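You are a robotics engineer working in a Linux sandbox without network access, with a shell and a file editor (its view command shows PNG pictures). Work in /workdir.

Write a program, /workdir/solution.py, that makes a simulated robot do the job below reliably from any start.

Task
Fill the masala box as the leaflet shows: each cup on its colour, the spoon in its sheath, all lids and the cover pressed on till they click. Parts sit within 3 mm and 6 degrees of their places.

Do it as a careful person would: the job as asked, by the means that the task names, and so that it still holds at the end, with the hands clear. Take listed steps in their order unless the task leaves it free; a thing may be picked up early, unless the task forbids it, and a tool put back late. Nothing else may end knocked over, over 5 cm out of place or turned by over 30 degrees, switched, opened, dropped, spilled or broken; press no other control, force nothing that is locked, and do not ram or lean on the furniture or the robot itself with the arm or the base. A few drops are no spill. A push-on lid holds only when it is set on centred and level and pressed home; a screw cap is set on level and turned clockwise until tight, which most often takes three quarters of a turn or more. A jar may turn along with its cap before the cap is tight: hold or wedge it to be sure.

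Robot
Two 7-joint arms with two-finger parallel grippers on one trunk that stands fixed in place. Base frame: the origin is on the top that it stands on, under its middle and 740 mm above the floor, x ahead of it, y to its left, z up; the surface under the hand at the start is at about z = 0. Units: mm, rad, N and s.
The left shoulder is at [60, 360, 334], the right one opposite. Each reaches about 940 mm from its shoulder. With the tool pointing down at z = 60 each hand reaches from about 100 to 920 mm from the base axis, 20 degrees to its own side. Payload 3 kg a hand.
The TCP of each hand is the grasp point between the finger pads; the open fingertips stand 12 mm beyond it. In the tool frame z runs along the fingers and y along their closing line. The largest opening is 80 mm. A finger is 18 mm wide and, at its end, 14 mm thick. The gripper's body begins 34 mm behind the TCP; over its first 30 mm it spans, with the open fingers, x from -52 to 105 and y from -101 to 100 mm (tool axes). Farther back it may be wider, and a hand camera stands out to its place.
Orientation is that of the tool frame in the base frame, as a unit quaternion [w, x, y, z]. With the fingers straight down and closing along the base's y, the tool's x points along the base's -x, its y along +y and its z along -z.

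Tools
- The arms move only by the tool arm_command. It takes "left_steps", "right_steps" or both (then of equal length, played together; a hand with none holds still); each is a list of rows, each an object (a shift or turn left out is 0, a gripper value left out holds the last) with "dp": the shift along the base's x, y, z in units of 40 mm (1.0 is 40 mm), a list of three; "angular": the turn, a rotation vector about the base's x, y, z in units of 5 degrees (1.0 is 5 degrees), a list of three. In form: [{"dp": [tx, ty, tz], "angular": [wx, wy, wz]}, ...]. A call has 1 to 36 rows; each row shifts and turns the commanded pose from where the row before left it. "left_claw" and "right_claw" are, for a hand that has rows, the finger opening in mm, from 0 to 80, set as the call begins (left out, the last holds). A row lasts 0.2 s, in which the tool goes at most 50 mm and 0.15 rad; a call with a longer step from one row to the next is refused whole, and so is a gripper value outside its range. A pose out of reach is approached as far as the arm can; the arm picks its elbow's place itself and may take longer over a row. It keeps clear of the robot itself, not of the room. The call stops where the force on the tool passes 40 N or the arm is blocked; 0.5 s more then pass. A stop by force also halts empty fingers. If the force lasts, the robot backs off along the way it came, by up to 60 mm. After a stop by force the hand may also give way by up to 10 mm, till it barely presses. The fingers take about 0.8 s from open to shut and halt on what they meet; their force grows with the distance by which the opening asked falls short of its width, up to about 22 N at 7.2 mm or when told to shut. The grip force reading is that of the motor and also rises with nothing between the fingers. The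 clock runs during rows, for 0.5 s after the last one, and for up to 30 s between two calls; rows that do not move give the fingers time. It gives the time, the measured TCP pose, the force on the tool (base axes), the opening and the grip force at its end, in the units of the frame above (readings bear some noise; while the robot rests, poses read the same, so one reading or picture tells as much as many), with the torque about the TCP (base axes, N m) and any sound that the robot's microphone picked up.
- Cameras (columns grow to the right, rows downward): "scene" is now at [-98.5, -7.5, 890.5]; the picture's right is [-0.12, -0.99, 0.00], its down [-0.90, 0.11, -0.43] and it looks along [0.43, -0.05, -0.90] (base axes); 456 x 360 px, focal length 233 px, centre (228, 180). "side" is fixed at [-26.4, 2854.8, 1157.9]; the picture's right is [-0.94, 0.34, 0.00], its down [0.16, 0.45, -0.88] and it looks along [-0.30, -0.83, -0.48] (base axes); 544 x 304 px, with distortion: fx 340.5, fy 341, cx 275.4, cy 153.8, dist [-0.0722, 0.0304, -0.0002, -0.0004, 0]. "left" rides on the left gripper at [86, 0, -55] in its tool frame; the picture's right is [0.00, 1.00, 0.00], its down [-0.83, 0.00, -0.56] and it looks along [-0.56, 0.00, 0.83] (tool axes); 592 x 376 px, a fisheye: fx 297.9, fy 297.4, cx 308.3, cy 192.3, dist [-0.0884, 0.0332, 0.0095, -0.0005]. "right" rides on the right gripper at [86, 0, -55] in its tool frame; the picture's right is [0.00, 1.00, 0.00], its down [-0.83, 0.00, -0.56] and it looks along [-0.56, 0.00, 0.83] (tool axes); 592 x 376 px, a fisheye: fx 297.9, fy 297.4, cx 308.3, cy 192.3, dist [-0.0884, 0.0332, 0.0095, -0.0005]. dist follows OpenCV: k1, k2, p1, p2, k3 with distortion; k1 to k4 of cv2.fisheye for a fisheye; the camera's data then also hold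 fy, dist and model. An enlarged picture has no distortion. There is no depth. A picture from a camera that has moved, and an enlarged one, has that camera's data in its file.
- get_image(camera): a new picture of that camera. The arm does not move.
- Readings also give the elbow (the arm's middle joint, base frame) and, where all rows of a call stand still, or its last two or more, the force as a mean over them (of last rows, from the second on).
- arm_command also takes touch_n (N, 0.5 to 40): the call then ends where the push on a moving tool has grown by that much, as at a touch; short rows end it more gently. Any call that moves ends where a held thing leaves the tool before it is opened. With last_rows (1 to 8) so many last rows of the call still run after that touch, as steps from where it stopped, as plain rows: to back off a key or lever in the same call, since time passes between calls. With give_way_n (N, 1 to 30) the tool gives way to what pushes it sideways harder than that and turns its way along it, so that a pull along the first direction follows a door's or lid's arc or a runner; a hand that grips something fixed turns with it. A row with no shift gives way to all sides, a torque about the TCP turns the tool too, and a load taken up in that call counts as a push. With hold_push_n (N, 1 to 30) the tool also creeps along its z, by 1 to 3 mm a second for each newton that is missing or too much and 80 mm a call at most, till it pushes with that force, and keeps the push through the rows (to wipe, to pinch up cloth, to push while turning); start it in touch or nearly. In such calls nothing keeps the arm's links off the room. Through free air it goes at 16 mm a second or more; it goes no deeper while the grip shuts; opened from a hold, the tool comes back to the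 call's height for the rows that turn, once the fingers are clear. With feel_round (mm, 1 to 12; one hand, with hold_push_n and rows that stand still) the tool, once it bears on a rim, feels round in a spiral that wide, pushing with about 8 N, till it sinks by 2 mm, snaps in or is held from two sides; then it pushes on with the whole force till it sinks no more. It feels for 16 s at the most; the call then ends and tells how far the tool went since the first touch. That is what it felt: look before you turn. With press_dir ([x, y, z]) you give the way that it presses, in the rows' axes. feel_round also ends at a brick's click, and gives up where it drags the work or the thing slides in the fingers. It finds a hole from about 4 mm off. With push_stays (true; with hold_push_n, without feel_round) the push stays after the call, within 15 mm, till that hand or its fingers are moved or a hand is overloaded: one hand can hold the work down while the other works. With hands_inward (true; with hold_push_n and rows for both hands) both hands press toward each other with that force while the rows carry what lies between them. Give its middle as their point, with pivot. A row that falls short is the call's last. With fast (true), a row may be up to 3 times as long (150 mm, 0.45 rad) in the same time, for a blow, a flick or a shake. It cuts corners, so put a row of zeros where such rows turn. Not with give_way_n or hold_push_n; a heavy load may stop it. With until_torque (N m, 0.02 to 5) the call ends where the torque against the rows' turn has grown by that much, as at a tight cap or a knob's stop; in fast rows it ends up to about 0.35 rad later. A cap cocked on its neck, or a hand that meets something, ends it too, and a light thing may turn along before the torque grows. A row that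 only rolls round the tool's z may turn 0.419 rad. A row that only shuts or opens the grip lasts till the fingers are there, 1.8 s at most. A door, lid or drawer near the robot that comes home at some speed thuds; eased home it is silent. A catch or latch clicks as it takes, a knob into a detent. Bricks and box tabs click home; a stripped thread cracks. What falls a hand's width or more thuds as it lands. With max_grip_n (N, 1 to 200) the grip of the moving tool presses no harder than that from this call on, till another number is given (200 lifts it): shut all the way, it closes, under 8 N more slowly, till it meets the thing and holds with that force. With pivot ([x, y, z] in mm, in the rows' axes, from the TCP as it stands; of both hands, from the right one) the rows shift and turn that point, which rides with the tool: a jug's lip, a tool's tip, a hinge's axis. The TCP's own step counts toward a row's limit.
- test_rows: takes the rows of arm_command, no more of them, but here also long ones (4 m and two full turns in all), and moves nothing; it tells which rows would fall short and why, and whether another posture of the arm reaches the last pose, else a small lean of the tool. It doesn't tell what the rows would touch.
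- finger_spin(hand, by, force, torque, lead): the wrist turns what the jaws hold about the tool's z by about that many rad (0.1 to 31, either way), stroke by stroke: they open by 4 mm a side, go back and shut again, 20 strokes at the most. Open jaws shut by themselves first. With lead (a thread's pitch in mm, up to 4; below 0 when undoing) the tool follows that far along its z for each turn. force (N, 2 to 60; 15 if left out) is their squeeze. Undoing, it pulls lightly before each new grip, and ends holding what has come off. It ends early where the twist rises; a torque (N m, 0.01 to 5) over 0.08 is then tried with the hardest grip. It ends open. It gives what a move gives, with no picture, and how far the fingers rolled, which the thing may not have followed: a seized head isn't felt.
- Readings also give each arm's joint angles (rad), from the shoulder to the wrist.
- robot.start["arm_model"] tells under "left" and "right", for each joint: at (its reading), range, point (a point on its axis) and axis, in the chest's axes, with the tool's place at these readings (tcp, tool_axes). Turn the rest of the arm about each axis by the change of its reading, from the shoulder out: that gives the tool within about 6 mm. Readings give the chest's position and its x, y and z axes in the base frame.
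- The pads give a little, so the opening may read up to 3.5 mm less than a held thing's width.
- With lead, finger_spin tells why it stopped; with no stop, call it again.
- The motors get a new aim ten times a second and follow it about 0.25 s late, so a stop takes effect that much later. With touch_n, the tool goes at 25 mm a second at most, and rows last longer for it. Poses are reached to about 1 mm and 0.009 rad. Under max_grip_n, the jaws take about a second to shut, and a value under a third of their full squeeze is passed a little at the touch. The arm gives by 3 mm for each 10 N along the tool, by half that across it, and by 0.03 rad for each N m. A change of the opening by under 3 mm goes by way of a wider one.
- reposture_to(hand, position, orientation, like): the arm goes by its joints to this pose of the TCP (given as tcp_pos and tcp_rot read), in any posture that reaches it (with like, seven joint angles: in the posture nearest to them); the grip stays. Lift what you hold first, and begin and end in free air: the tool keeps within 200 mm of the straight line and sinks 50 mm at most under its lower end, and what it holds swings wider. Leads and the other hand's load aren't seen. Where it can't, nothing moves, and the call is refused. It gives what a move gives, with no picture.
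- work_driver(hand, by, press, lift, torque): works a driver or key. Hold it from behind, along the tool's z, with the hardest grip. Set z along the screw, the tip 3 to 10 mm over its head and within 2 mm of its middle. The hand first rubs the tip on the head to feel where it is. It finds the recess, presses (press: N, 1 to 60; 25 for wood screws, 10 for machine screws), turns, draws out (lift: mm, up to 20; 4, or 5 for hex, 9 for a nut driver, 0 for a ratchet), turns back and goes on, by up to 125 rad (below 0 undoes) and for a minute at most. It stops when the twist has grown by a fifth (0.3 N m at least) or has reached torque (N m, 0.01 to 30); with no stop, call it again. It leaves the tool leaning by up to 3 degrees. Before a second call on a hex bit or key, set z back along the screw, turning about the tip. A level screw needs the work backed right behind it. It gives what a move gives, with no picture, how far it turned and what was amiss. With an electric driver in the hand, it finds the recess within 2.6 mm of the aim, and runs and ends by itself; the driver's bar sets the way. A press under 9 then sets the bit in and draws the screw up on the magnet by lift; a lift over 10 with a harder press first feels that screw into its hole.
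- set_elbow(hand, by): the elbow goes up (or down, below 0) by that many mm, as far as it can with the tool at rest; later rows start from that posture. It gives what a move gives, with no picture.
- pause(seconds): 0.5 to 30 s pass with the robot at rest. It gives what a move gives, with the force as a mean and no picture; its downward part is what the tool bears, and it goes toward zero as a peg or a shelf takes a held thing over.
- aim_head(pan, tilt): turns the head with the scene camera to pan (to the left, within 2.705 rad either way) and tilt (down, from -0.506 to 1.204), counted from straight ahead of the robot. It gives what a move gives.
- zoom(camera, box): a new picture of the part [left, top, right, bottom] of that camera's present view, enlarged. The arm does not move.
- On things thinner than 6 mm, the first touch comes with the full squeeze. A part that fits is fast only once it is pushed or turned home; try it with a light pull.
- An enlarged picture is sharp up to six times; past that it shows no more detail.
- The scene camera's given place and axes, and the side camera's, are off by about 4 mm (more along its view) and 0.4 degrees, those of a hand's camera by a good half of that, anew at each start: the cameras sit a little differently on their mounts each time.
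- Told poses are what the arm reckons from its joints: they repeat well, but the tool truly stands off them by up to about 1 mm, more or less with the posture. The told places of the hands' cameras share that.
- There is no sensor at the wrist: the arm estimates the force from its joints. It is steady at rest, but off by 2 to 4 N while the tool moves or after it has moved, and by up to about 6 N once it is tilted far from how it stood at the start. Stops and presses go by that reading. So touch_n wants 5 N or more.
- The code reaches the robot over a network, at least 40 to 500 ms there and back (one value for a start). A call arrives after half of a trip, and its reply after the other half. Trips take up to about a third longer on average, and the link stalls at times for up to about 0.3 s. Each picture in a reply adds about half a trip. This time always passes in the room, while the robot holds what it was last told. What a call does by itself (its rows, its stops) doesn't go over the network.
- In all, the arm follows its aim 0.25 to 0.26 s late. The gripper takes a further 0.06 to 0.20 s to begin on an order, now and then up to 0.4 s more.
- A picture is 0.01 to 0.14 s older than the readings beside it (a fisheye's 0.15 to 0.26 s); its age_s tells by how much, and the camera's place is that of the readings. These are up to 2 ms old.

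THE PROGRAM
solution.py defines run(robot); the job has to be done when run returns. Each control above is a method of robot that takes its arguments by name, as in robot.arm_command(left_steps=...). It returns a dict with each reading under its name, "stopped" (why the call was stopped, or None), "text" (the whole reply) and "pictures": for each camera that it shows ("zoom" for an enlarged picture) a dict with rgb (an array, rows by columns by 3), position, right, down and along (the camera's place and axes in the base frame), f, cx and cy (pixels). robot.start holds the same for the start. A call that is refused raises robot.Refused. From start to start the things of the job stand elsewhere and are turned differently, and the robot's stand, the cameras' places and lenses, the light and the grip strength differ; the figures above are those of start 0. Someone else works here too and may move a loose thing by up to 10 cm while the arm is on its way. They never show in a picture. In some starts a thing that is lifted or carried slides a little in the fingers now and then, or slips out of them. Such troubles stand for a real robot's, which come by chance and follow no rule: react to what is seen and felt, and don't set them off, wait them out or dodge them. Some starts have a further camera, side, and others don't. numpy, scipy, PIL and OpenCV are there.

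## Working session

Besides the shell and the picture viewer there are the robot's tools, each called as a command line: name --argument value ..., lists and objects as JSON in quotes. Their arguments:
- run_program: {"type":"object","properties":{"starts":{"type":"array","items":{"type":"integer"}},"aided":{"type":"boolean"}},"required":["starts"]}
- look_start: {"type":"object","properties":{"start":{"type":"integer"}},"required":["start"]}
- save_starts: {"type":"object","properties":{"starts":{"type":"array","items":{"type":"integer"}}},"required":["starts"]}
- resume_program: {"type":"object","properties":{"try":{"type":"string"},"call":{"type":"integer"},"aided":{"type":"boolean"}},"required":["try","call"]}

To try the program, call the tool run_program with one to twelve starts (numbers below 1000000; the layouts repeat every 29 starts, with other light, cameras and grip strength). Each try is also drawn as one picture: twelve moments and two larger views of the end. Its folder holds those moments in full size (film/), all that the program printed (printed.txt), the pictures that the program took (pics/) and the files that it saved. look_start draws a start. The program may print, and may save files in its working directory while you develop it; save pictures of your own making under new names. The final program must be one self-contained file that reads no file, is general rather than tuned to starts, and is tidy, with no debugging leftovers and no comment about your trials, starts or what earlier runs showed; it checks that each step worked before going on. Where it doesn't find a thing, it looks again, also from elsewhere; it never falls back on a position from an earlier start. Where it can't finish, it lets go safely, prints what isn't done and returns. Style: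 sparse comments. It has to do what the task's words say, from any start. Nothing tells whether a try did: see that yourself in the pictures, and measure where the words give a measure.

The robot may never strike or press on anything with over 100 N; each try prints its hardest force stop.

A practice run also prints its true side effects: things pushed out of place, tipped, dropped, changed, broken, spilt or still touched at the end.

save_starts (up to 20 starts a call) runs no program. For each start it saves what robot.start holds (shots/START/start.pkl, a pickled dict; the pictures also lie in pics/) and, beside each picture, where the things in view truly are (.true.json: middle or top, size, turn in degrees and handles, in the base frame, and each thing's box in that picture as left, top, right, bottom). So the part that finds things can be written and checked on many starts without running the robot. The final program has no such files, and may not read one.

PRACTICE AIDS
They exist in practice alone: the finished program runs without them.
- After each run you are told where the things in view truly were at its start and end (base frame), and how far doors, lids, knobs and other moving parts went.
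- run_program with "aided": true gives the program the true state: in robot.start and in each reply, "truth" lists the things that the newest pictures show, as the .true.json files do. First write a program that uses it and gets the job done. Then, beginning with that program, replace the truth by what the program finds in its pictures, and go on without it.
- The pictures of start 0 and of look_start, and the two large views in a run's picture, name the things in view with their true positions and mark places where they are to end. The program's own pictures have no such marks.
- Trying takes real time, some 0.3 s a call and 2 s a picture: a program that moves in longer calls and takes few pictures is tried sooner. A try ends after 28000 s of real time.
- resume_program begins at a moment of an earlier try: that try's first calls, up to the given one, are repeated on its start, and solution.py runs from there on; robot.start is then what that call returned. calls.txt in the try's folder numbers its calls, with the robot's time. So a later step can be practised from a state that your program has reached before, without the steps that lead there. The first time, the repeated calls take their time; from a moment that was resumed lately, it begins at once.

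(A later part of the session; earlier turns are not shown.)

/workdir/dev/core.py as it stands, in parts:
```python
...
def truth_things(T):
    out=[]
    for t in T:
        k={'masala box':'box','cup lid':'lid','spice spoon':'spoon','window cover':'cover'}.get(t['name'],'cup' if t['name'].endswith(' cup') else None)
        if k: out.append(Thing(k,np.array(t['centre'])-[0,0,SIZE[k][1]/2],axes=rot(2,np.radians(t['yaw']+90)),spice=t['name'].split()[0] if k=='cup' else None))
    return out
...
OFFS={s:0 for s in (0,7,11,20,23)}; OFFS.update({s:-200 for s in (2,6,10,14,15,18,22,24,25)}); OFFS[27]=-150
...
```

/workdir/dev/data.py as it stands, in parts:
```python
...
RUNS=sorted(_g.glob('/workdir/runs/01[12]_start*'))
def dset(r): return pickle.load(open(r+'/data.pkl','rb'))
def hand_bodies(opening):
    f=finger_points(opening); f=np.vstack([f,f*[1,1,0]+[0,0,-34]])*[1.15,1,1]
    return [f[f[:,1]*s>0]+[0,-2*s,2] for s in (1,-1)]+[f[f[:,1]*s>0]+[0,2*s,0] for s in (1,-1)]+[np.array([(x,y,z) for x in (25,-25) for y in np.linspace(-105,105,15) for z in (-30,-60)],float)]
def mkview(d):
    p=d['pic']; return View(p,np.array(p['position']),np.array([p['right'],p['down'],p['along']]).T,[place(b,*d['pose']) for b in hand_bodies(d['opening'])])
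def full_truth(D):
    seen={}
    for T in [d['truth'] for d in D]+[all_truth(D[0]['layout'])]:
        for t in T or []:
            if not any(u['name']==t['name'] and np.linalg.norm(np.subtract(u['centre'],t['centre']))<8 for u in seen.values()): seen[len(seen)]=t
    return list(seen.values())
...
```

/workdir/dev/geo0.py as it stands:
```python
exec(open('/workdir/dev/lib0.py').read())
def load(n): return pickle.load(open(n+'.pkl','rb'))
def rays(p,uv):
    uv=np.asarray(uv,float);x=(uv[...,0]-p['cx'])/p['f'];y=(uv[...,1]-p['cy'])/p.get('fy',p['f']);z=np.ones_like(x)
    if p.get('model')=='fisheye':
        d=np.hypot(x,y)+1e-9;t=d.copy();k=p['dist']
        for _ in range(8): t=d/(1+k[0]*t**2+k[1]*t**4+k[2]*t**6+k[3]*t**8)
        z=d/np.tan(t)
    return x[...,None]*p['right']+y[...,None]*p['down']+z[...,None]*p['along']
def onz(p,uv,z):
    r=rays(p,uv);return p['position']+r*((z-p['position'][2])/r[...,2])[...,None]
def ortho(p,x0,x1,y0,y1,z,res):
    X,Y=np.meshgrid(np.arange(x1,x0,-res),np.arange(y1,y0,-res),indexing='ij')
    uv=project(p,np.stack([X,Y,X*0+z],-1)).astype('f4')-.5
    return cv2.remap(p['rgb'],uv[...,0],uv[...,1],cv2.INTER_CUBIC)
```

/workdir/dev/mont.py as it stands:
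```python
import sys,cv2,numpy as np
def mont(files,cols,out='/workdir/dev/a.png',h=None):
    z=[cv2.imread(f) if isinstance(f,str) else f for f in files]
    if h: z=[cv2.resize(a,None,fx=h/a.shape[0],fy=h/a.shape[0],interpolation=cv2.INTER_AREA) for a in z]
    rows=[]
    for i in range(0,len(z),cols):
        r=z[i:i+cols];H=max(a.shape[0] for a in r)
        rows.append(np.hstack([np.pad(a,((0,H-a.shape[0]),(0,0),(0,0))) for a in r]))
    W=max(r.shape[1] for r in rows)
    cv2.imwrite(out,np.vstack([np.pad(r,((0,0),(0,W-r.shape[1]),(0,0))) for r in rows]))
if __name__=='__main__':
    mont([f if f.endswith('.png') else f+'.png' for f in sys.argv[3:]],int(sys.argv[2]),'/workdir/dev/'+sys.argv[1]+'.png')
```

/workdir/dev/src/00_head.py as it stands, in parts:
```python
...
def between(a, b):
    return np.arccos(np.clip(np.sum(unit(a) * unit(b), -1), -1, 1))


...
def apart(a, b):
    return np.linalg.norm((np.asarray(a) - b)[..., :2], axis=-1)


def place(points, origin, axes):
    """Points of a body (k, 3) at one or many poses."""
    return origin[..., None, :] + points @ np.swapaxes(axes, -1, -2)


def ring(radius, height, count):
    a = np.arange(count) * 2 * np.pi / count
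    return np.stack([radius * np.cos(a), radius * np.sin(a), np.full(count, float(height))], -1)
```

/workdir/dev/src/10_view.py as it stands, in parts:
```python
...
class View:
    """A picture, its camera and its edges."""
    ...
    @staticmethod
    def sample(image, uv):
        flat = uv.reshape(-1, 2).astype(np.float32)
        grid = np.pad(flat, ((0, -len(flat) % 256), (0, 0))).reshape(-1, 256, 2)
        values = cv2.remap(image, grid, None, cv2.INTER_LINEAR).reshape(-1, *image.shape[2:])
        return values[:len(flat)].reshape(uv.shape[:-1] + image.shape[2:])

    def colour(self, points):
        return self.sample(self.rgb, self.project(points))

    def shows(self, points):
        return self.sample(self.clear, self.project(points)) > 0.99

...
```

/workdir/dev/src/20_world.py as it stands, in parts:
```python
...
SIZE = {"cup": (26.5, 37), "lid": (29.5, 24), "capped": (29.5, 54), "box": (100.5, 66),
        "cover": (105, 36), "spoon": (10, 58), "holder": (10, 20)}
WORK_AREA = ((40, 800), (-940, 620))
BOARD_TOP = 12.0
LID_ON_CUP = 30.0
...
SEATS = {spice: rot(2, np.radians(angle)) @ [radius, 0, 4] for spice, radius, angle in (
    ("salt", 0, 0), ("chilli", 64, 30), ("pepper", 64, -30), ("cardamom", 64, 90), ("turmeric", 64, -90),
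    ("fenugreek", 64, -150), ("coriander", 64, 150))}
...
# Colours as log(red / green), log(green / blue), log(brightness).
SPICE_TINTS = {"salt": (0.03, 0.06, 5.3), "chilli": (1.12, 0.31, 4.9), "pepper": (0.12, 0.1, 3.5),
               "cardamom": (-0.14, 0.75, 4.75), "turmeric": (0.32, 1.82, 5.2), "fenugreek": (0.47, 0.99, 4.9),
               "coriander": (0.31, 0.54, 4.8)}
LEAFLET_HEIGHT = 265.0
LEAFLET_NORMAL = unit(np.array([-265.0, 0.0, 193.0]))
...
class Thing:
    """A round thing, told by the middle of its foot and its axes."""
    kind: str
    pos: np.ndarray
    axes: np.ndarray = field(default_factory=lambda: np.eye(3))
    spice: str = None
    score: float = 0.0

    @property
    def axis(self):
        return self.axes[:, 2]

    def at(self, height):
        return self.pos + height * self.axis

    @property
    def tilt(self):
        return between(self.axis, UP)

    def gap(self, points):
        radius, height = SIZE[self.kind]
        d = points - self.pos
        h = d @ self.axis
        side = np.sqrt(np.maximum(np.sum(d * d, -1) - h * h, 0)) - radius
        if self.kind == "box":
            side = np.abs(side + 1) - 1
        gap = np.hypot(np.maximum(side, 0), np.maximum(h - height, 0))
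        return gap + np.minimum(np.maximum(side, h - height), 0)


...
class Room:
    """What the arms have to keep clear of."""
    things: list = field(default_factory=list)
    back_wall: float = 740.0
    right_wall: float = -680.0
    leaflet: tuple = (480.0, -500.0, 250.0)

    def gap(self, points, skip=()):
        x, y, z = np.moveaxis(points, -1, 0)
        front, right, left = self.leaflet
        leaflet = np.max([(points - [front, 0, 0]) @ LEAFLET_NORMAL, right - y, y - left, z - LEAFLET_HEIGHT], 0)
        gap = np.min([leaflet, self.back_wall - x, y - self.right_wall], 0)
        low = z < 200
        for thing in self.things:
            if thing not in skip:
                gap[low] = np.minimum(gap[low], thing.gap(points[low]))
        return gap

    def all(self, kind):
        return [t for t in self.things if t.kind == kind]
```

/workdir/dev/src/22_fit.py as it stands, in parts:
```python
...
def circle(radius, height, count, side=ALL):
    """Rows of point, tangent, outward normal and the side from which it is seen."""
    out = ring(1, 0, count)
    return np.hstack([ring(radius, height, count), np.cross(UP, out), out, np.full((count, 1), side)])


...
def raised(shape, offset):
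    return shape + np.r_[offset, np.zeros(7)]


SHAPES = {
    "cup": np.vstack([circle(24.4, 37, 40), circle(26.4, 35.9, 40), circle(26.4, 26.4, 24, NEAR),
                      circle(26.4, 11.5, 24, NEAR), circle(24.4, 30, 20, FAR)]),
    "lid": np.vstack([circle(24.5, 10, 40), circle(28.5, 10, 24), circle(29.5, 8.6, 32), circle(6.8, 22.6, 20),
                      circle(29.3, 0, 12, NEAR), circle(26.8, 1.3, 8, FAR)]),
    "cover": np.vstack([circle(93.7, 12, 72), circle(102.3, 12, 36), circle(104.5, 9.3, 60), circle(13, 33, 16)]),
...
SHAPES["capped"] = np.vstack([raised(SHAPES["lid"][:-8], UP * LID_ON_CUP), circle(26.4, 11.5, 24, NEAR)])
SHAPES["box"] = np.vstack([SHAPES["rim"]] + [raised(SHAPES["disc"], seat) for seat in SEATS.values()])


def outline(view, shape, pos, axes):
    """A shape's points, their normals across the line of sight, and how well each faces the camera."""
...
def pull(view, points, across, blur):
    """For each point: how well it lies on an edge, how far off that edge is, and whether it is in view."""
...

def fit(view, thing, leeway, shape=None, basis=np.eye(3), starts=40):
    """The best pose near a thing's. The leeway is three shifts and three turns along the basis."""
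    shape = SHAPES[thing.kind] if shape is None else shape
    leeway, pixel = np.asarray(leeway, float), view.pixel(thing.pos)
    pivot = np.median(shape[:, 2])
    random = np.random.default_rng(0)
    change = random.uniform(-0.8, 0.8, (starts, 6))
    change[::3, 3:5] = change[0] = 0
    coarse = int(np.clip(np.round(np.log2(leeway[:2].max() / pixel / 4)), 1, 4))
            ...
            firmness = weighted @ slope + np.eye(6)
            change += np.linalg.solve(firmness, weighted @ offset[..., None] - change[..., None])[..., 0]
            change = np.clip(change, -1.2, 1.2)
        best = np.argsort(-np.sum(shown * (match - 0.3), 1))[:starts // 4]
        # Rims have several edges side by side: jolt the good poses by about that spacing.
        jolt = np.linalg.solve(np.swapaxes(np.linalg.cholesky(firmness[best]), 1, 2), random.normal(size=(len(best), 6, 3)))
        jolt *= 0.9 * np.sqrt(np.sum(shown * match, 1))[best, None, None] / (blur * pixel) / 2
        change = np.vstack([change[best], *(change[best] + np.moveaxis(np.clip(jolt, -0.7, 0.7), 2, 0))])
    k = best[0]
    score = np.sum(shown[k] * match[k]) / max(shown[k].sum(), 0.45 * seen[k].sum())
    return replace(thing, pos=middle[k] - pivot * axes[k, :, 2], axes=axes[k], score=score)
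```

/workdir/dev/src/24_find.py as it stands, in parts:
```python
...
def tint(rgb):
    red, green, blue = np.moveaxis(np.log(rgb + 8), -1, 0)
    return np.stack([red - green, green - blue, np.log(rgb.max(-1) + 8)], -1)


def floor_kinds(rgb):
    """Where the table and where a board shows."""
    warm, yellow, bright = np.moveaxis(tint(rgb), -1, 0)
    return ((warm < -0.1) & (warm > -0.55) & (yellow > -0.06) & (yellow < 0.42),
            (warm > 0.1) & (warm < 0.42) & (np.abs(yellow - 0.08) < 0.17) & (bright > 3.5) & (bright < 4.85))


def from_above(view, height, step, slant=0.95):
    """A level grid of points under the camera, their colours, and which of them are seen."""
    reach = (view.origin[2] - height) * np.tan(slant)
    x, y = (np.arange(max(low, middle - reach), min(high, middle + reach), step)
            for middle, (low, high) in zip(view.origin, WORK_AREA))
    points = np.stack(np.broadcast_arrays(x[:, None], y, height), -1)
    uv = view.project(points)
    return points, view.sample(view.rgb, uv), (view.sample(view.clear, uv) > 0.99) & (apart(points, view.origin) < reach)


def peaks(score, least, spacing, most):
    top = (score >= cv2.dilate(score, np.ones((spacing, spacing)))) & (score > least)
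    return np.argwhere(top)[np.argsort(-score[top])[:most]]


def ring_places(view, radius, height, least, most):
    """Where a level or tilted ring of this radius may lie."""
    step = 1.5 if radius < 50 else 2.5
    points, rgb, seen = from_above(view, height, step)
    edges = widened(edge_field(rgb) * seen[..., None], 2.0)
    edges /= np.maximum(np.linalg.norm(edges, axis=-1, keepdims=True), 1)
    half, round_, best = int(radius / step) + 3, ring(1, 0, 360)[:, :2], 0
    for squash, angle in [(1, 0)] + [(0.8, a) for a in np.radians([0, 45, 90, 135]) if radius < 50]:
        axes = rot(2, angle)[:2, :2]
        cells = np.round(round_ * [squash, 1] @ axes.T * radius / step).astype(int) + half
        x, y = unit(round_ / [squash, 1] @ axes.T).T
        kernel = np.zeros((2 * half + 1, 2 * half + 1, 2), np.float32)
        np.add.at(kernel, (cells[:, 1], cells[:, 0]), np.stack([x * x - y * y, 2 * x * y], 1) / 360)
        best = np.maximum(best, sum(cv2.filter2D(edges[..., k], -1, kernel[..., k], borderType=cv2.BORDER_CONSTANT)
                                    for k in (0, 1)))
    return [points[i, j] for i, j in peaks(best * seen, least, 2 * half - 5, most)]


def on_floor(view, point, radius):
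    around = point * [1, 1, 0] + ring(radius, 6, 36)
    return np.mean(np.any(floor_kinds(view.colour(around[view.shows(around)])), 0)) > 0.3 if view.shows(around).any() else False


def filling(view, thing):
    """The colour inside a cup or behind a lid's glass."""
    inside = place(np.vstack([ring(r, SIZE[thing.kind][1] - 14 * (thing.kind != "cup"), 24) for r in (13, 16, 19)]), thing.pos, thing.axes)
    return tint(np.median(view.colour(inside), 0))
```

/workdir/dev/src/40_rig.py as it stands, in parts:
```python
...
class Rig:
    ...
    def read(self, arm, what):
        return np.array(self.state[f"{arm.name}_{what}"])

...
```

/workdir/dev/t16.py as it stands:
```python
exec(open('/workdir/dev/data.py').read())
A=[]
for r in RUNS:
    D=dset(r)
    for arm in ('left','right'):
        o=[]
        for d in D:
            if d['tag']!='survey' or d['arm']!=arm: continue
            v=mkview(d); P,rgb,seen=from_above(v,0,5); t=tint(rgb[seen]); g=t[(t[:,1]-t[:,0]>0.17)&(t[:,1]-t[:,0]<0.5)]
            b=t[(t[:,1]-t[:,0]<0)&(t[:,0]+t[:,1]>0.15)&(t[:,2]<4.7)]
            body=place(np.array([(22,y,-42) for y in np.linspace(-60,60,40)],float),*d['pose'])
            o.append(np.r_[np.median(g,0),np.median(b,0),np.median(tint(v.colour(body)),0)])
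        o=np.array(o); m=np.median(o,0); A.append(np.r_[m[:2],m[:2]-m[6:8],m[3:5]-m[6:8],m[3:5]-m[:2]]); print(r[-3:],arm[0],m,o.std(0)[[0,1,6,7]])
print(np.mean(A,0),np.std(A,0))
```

```bash
cd /workdir; sed -i 's/body=place(np.array(\[(22,y,-42) for y in np.linspace(-60,60,40)\],float)/body=place(np.array([(11,s*(40+y),z) for s in (1,-1) for y in np.linspace(13,20,5) for z in np.linspace(-16,-24,5)],float)/' dev/t16.py; python3 dev/t16.py | tail -8
```

```text
137 r [-0.13  0.18  4.79  0.23  0.12  4.37  0.04  0.06  4.95] [0.   0.   0.01 0.  ]
138 l [-0.17  0.17  4.82  0.23  0.13  4.33 -0.    0.02  4.84] [0. 0. 0. 0.]
138 r [-0.15  0.18  4.75  0.22  0.13  4.32  0.01  0.06  4.94] [0.   0.   0.01 0.  ]
140 l [-0.16  0.16  4.86  0.23  0.12  4.41  0.    0.02  4.93] [0. 0. 0. 0.]
140 r [-0.19  0.13  4.72  0.19  0.08  4.26 -0.02  0.01  4.88] [0.   0.   0.   0.01]
143 l [-0.15  0.18  4.8   0.23  0.13  4.34  0.    0.03  4.83] [0. 0. 0. 0.]
143 r [-0.11  0.21  4.67  0.26  0.17  4.35  0.05  0.09  4.91] [0.   0.   0.   0.01]
[-0.16  0.16 -0.16  0.13  0.22  0.09  0.38 -0.05] [0.04 0.03 0.   0.01 0.02 0.01 0.01 0.01]
```

```bash
cd /workdir; python3 - <<'E'
p='dev/src/24_find.py'; s=open(p).read()
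a=s.index('    return ((warm < -0.1)'); b=s.index('def from_above')
s=s[:a]+'''    return ((warm < -0.07) & (warm > -0.3) & (yellow > 0.02) & (yellow < 0.26),
            (warm > 0.1) & (warm < 0.38) & (yellow > -0.02) & (yellow < 0.2) & (bright > 3.5) & (bright < 4.85))


'''+s[b:]
a=s.index('def on_floor')
s=s[:a]+'''def on_floor(view, point, radius):
    around = point * [1, 1, 0] + ring(radius, 6, 36)
    return np.sum(np.any(floor_kinds(view.colour(around)), 0) & view.shows(around)) > 8


def tint_gap(seen, spice):
    return np.linalg.norm((seen - SPICE_TINTS[spice]) * [1, 0.7, 0.3], axis=-1)


def filling(view, cup):
    """The colour of what is in a cup."""
    return tint(np.median(view.colour(place(np.vstack([ring(r, 31, 24) for r in (9, 13, 16)]), cup.pos, cup.axes)), 0))


def settle(view, thing, leeway, starts=40):
    """Fits a thing that stands on the table, on a board, or tilted on a board's edge."""
    top = np.median(SHAPES[thing.kind][:, 2])
    sight = view.origin - thing.at(top)

    def standing(height):
        return replace(thing, axes=np.eye(3), pos=thing.at(top) + sight * (height + top - thing.at(top)[2]) / sight[2] - top * UP)

    lean = 0.15 if thing.kind == "cover" else 0.5
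    loose = [fit(view, guess, [leeway, leeway, 6, lean, lean, 0], starts=starts) for guess in (standing(8), thing)]
    fits = [fit(view, standing(height), [leeway, leeway, 2.5, 0, 0, 0], starts=12) for height in (0, BOARD_TOP)]
    if thing.kind == "cover":
        return max(fits + loose, key=lambda t: t.score)
    return max(fits + [t for t in loose if t.tilt > 0.06], key=lambda t: t.score - 0.02 * (t.tilt > 0))


def small_things(view, kinds):
    """Cups, lids and capped cups, each with the colour in it."""
    for spot in ring_places(view, 26, 25, 0.3, 16):
        sight = view.origin - spot
        if between(sight, UP) < 0.8 and on_floor(view, spot, 40):
            fits = []
            for kind in kinds:
                top = np.median(SHAPES[kind][:, 2])
                guess = Thing(kind, spot + sight * (top + 6 - spot[2]) / sight[2] - top * UP)
                fits.append(fit(view, guess, [12, 12, 8, 0.5, 0.5, 0], starts=20))
            best = max(fits, key=lambda t: t.score)
            if best.score > 0.57 and view.shows(best.at(20) + ring(28, 0, 20)).mean() > 0.7:
                yield replace(best, tint=filling(view, best))


def hidden_in_box(points, eye, seated):
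    """Which points are hidden by the wall or by seated cups; all in the box's axes."""
    def lifted(height):
        return points + (eye - points) * (np.maximum(height - points[..., 2:], 0) / (eye[2] - points[..., 2:]))

    hidden = apart(lifted(66), np.zeros(3)) > 98
    for spice in seated:
        for height in (15, 30, 43):
            hidden |= (points[..., 2] < 30) & (apart(lifted(height), SEATS[spice]) < 29.5)
    return hidden


def box_inside(view, box, seated):
    """The edges in the box that can be seen: free seats and the lids of seated cups."""
    shape = np.vstack([raised(SHAPES["lid"][:-20:2], seat + UP * LID_ON_CUP) if spice in seated
                       else raised(SHAPES["disc"], seat) for spice, seat in SEATS.items()])
    return shape[~hidden_in_box(shape[:, :3], (view.origin - box.pos) @ box.axes, seated)]


def fit_box(view, box, seated, leeway):
    inside = box_inside(view, box, seated)
    box = fit(view, box, leeway, np.vstack([SHAPES["rim"], inside]), starts=16)
    return replace(box, score=min(agreement(view, shape, box) for shape in (SHAPES["rim"], inside)))


def seat_tints(view, box, seated):
    """The colour at each seat that can be seen."""
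    eye, tints = (view.origin - box.pos) @ box.axes, {}
    for spice, seat in SEATS.items():
        spots = seat + ring(18, 30 * (spice in seated), 20)
        points = place(spots, box.pos, box.axes)
        seen = view.shows(points) & ~hidden_in_box(spots, eye, seated)
        if seen.sum() > 8:
            tints[spice] = tint(np.median(view.colour(points[seen]), 0))
    return tints


def boxes(view, seated):
    for spot in ring_places(view, 99, 66, 0.3, 2):
        rim = fit(view, Thing("box", spot * [1, 1, 0]), [12, 12, 3, 0, 0, 0], SHAPES["rim"], starts=8)
        options = []
        for yaw in np.radians(np.arange(0, 360, 6)):
            box = replace(rim, axes=rot(2, yaw))
            gaps = [min(tint_gap(seen, spice), 0.7) for spice, seen in seat_tints(view, box, seated).items()]
            if len(gaps) > 3:
                options.append((np.mean(gaps) - 0.2 * agreement(view, box_inside(view, box, seated), box, 4.0), yaw))
        if options and rim.score > 0.4:
            box = fit_box(view, replace(rim, axes=rot(2, min(options)[1])), seated, [6, 6, 3, 0, 0, 0.15])
            if box.score > 0.45:
                yield box


def covers(view):
    for spot in ring_places(view, 99, 20, 0.3, 2):
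        cover = fit(view, Thing("cover", spot - 12 * UP), [14, 14, 8, 0.15, 0.15, 0], starts=20)
        if cover.score > 0.55 and on_floor(view, spot, 60):
            yield cover


def holders(view):
    points, rgb, seen = from_above(view, BOARD_TOP + 20, 1.5, 0.7)
    warm, yellow, bright = np.moveaxis(tint(rgb), -1, 0)
    wood = seen & (warm > 0.08) & (warm < 0.32) & (yellow > 0.22) & (yellow < 0.6) & (bright > 4.5)
    share = [cv2.blur(wood.astype(np.float32), (size, size)) for size in (13, 31)]
    for i, j in peaks(share[0] - 2 * share[1], 0.12, 21, 5):
        holder = fit(view, Thing("holder", points[i, j] - 20 * UP), [7, 7, 0, 0, 0, 0], starts=12)
        if holder.score > 0.5 and on_floor(view, holder.pos, 20):
            yield holder


def best_of(sightings, spacing):
    """One thing for each place, from (view, thing) pairs: the clearest sighting of the likeliest kind."""
    def worth(pair):
        return pair[1].score - 0.3 * between(pair[0].origin - pair[1].pos, UP) ** 2

    things, rest = [], sorted(sightings, key=worth, reverse=True)
    while rest:
        middle = rest[0][1].at(20)
        same = [pair for pair in rest if apart(pair[1].at(20), middle) < spacing]
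        rest = [pair for pair in rest if apart(pair[1].at(20), middle) >= spacing]
        things.append(max(same, key=lambda pair: sum((worth(p) - 0.4) ** 2 for p in same if p[1].kind == pair[1].kind))[1])
    return things


def name_cups(cups, spices):
    """Gives each spice the cup of its colour."""
    if not cups or not spices:
        return []
    cost = np.array([[tint_gap(cup.tint, spice) - 0.3 * cup.score for spice in spices] for cup in cups])
    return [replace(cups[i], spice=spices[j]) for i, j in zip(*linear_sum_assignment(np.minimum(cost, 0.3)))
            if cost[i, j] < 0.3]


def map_room(views, room):
    """Finds the boards, the walls and the leaflet from where table and boards were seen."""
    x, y = (np.arange(low, high, FLOOR_STEP) for low, high in WORK_AREA)
    points = np.stack(np.broadcast_arrays(x[:, None], y, 4.0), -1)
    table, board = np.any([np.array(floor_kinds(view.colour(points))) & view.shows(points) for view in views], 0)
    table, board = (cv2.morphologyEx(m.astype(np.uint8), cv2.MORPH_OPEN, np.ones((3, 3))) for m in (table, board))
    soft = [cv2.GaussianBlur(m.astype(np.float32), None, 20 / FLOOR_STEP) for m in (table & ~board, board & ~table)]
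    room.floor = np.dstack([points[..., :2], BOARD_TOP * (soft[1] + 1e-3) / (soft[0] + soft[1] + 2e-3)])
    free = (table | board) > 0
    room.right_wall = y[np.argmax(free[(x > 150) & (x < 600)].mean(0) > 0.4)]
    room.back_wall = x[np.nonzero(free.sum(1) > 100 / FLOOR_STEP)[0].max(initial=len(x) // 2)]
    for thing in room.things:
        free |= apart(points, thing.pos) < SIZE[thing.kind][0] + 8
    taken = ~free & (x[:, None] > 400) & (x[:, None] < room.back_wall - 60) & (y > room.right_wall + 20) & (y < 480)
    taken = cv2.morphologyEx(taken.astype(np.uint8), cv2.MORPH_OPEN, np.ones((11, 41)))
    count, labels, stats, _ = cv2.connectedComponentsWithStats(taken)
    if count > 1:
        rows, columns = np.nonzero(labels == 1 + np.argmax(stats[1:, cv2.CC_STAT_AREA]))
        room.leaflet = (x[rows.min()] - 5, y[columns.min()] - 10, y[columns.max()] + 10)


'''
open(p,'w').write(s)
p='dev/src/20_world.py'; s=open(p).read()
s=s.replace("    score: float = 0.0\n","    score: float = 0.0\n    tint: np.ndarray = None\n").replace("BOARD_TOP = 12.0","FLOOR_STEP = 5.0\nBOARD_TOP = 12.0")
s=s.replace("    leaflet: tuple = (480.0, -500.0, 250.0)\n","    leaflet: tuple = (480.0, -500.0, 250.0)\n    floor: np.ndarray = None\n")
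a=s.index('SPICE_TINTS'); b=s.index('LEAFLET_HEIGHT')
s=s[:a]+'''SPICE_TINTS = {"salt": (0.03, 0.03, 5.3), "chilli": (1.12, 0.28, 4.9), "pepper": (0.1, 0.05, 3.6),
               "cardamom": (-0.18, 0.68, 4.75), "turmeric": (0.31, 1.75, 5.2), "fenugreek": (0.5, 0.96, 4.9),
               "coriander": (0.31, 0.48, 4.8)}
'''+s[b:]
s=s.replace('"spoon": (10, 58), "holder": (10, 20)','"spoon": (9, 58), "holder": (9, 20)')
open(p,'w').write(s)
p='dev/src/22_fit.py'; s=open(p).read()
s=s.replace('''def fit(view''','''def agreement(view, shape, thing, blur=1.0):
    """The share of a shape that lies on edges; it counts less when most of it is out of view."""
    points, across, seen = outline(view, shape, thing.pos, thing.axes)
    match, _, clear = pull(view, points, across, blur)
    return np.sum(seen * clear * match, -1) / np.maximum(np.sum(seen * clear, -1), 0.4 * seen.sum(-1) + 1)


def fit(view''')
s=s.replace('''    k = best[0]
    score = np.sum(shown[k] * match[k]) / max(shown[k].sum(), 0.45 * seen[k].sum())
    return replace(thing, pos=middle[k] - pivot * axes[k, :, 2], axes=axes[k], score=score)
''','''    found = replace(thing, pos=middle[best[0]] - pivot * axes[best[0], :, 2], axes=axes[best[0]])
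    return replace(found, score=agreement(view, shape, found))
''')
s=s.replace('SHAPES["box"] = np.vstack([SHAPES["rim"]] + [raised(SHAPES["disc"], seat) for seat in SEATS.values()])\n','')
open(p,'w').write(s)
p='dev/src/10_view.py'; s=open(p).read()
s=s.replace("    def sample(image, uv):\n","    def sample(image, uv):\n        if not uv.size:\n            return np.zeros(uv.shape[:-1] + image.shape[2:], np.float32)\n")
open(p,'w').write(s)
p='dev/data.py'; s=open(p).read()
s=s.replace("    p=d['pic']; return View(","    p=d['pic']; v=View(").replace("for b in hand_bodies(d['opening'])])","""for b in hand_bodies(d['opening'])])
    if v.fisheye is not None:
        c=np.median(v.colour(place(np.array([(11,s*(d['opening']/2+y),z) for s in (1,-1) for y in np.linspace(13,20,5) for z in np.linspace(-16,-24,5)],float),*d['pose'])),0); v.rgb*=c.mean()/c
    return v""")
open(p,'w').write(s)
E
cat > dev/t17.py <<'E'
exec(open('/workdir/dev/data.py').read())
ims=[]; ROOMS={}
for r in RUNS[:int(sys.argv[1])] if len(sys.argv)>1 else RUNS:
    D=dset(r); T=full_truth(D); TH=truth_things(T); t0=time.time()
    V=[mkview(d) for d in D if d['tag']=='survey']
    B=[(v,t) for v in V for t in boxes(v,())]; box=best_of(B,150)
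    C=[(v,t) for v in V for t in covers(v)]; cov=best_of(C,150)
    sm=[t for t in best_of([(v,t) for v in V for t in small_things(v,('cup','lid'))],45) if apart(t.pos,box[0].pos)>110]
    cups=name_cups([t for t in sm if t.kind=='cup'],list(SEATS)); lids=[t for t in sm if t.kind=='lid']
    H=[(v,t) for v in V for t in holders(v)]; hol=[h for h in best_of(H,30) if all(t.gap(h.at(10))>0 for t in box[:1]+cups+lids)]
    room=Room(box[:1]+cov[:1]+cups+lids+hol[:1]); map_room(V,room); ROOMS[D[0]['layout']]=room
    def err(t):
        c=[u for u in TH if u.kind==t.kind.replace('holder','spoon') and u.spice==t.spice]
        return round(min(apart(u.pos,t.at(SIZE[t.kind][1]/2)) for u in c)) if c else -1
    tb=[t for t in TH if t.kind=='box'][0]
    print(r[-3:],'box',len(B),[(err(t),round(t.score,2),round(np.degrees(between(t.axes[:,0],tb.axes[:,0])),1)) for t in box],'cov',len(C),[(err(t),round(t.score,2)) for t in cov],'hol',len(H),[(err(t),round(t.score,2)) for t in hol],'cups',sum(t.kind=='cup' for t in sm),[err(t) for t in cups],'%.2f'%max(tint_gap(t.tint,t.spice) for t in cups),'lids',[err(t) for t in lids],'%.2f'%min(t.score for t in sm),room.right_wall,room.back_wall,np.array(room.leaflet),OFFS.get(D[0]['layout'],-100),'%.0fs'%(time.time()-t0))
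    im=cv2.cvtColor((room.floor[::-1,::-1,2]*20).astype('u1'),cv2.COLOR_GRAY2BGR); f=lambda p:(int((620-p[1])/5),int((800-p[0])/5))
    for t in room.things: cv2.circle(im,f(t.pos),int(SIZE[t.kind][0]/5),(0,255,0) if t.kind=='cup' else (255,128,0))
    cv2.rectangle(im,f((room.leaflet[0],room.leaflet[1])),f((800,room.leaflet[2])),(0,0,255)); cv2.rectangle(im,f((0,room.right_wall)),f((room.back_wall,700)),(0,255,255)); ims.append(np.pad(im,((0,4),(0,4),(0,0)),constant_values=128))
mont(ims,4); pickle.dump({k:dict(vars(r),things=[vars(t) for t in r.things]) for k,r in ROOMS.items()},open('/workdir/dev/rooms.pkl','wb'))
E
python3 dev/t17.py 2>&1 | sed 's/np.float64//g; s/np.float32//g'
```

```text
116 box 2 [(2, (0.74), (0.3))] cov 5 [(1, (0.82))] hol 6 [(2, (0.65))] cups 7 [3, 5, 1, 3, 0, 2, 2] 0.09 lids [1, 1, 1, 3, 3, 0, 1] 0.68 -695.0 740.0 [ 540. -250.  195.] 0 13s
117 box 5 [(5, (0.73), (0.4))] cov 5 [(4, (0.8))] hol 9 [(3, (0.71))] cups 7 [6, 2, 3, 3, 3, 6, 5] 0.14 lids [2, 3, 3, 3, 5, 5, 3] 0.65 -790.0 745.0 [ 545. -360.   70.] -100 14s
118 box 3 [(1, (0.76), (0.4))] cov 2 [(1, (0.83))] hol 6 [(2, (0.68))] cups 7 [2, 4, 2, 4, 3, 2, 3] 0.13 lids [1, 3, 1, 2, 2, 1, 4] 0.63 -890.0 745.0 [ 540. -465.  -25.] -200 13s
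119 box 3 [(5, (0.65), (0.2))] cov 4 [(3, (0.81))] hol 6 [(3, (0.61))] cups 7 [1, 4, 3, 2, 2, 3, 4] 0.14 lids [5, 3, 1, 6, 3, 2, 3] 0.68 -795.0 750.0 [ 545. -365.   75.] -100 13s
120 box 5 [(2, (0.74), (0.5))] cov 5 [(2, (0.8))] hol 6 [(2, (0.69))] cups 8 [3, 6, 3, 3, 1, 1, 2] 0.12 lids [2, 2, 2, 2, 1, 0, 2] 0.60 -790.0 740.0 [ 545. -325.  110.] -100 14s
122 box 3 [(1, (0.69), (0.1))] cov 2 [(1, (0.82))] hol 1 [(4, (0.66))] cups 7 [4, 4, 5, 5, 3, 6, 2] 0.07 lids [1, 2, 1, 1, 4, 3, 3] 0.67 -890.0 740.0 [ 540. -465.  -20.] -200 12s
125 box 4 [(1, (0.75), (0.0))] cov 4 [(3, (0.82))] hol 5 [(3, (0.7))] cups 7 [1, 8, 4, 4, 3, 3, 5] 0.06 lids [4, 4, 1, 3, 4, 1, 3] 0.61 -795.0 745.0 [ 555. -285.  150.] -100 14s
126 box 3 [(4, (0.76), (0.2))] cov 4 [(-1, (0.82))] hol 5 [(4, (0.7))] cups 7 [1, 2, 2, 1, 0, 1, 2] 0.11 lids [6, 5, 4, 2, 1, 6, 0] 0.64 -880.0 740.0 [ 545. -465.  -25.] -200 13s
127 box 2 [(2, (0.82), (0.0))] cov 4 [(2, (0.82))] hol 2 [(1, (0.59))] cups 7 [6, 3, 5, 1, 2, 0, 2] 0.13 lids [1, 1, 1, 3, 2, 1, 1] 0.70 -690.0 740.0 [ 545. -265.  175.] 0 12s
130 box 3 [(1, (0.77), (0.5))] cov 3 [(1, (0.81))] hol 14 [(2, (0.7))] cups 7 [3, 2, 2, 2, 2, 1, 3] 0.12 lids [2, 1, 1, 0, 4, 4, 5] 0.74 -890.0 745.0 [ 545. -465.  -30.] -200 15s
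137 box 5 [(3, (0.72), (0.4))] cov 5 [(2, (0.84))] hol 6 [(2, (0.69))] cups 7 [4, 2, 1, 1, 0, 2, 1] 0.09 lids [1, 3, 2, 2, 3, 2, 4] 0.72 -785.0 745.0 [ 545. -365.   70.] -100 13s
138 box 3 [(4, (0.73), (0.5))] cov 4 [(6, (0.83))] hol 4 [(4, (0.71))] cups 8 [2, 3, 2, 4, 5, 3, 5] 0.15 lids [3, 4, 5, 3, 4, 3, 4] 0.59 -880.0 740.0 [ 550. -525.  -85.] -200 13s
140 box 2 [(2, (0.71), (0.7))] cov 3 [(0, (0.82))] hol 14 [(1, (0.61))] cups 7 [4, 1, 4, 2, 0, 1, 5] 0.18 lids [2, 2, 4, 1, 1, 1, 0] 0.66 -885.0 740.0 [ 550. -475.  -35.] -200 12s
143 box 3 [(2, (0.81), (0.2))] cov 5 [(2, (0.79))] hol 1 [(0, (0.64))] cups 7 [3, 2, 3, 1, 1, 1, 1] 0.13 lids [1, 3, 2, 3, 1, 3, 2] 0.70 -840.0 690.0 [ 495. -420.   25.] -150 13s
```

View /workdir/dev/a.png

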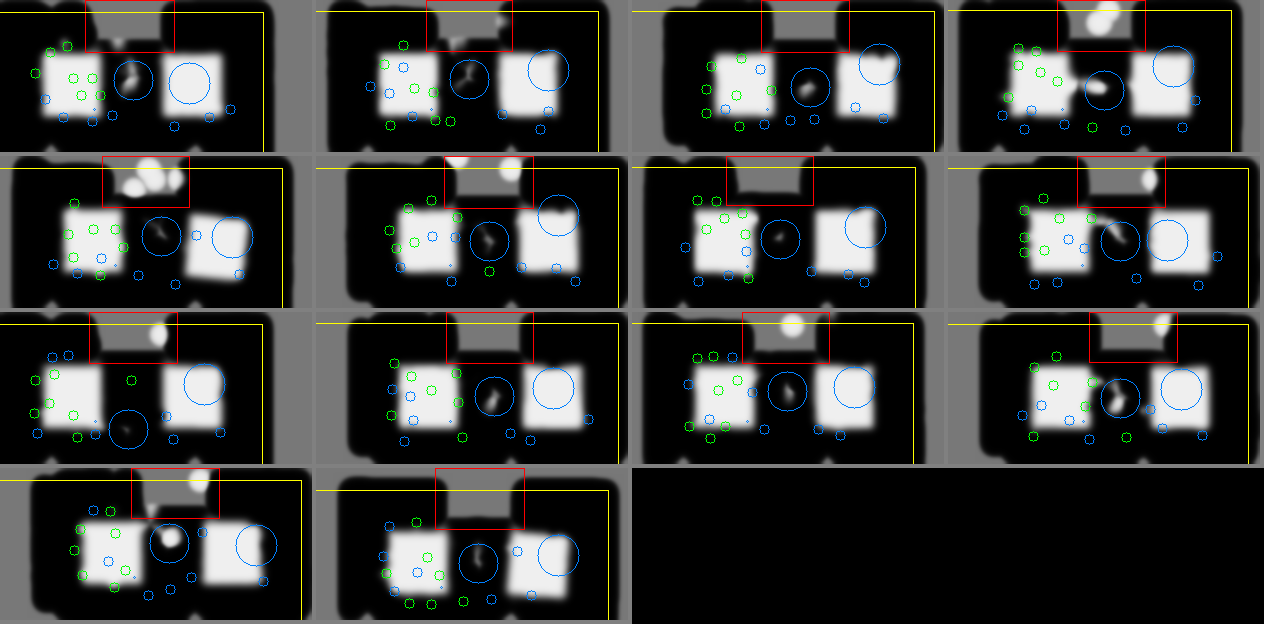

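```bash
cd /workdir/runs/006_start0; python3 ../../dev/mont.py a 2 sp_lift sp_over; python3 - <<'E'
exec(open('/workdir/dev/geo0.py').read())
d=load('sp_lift'); print(d['state']['left_tcp_pos'],d['state']['left_tcp_rot'],d['pic']['f'],d['pic']['position'],[t for t in d['truth'] if 'spoon' in t['name']])
E
```

```text
[252.5, 145.2, 129.6] [0.13, 0.0, 0.991, 0.0] 1086.6 [155.6 145.8 160.6] [{'name': 'spice spoon', 'centre': [254.0, 145.0, 108.0], 'size': [17.0, 8.0, 58.0], 'yaw': -90.0, 'tilt': 1, 'foot_top_z': [79.0, 137.0]}]
```

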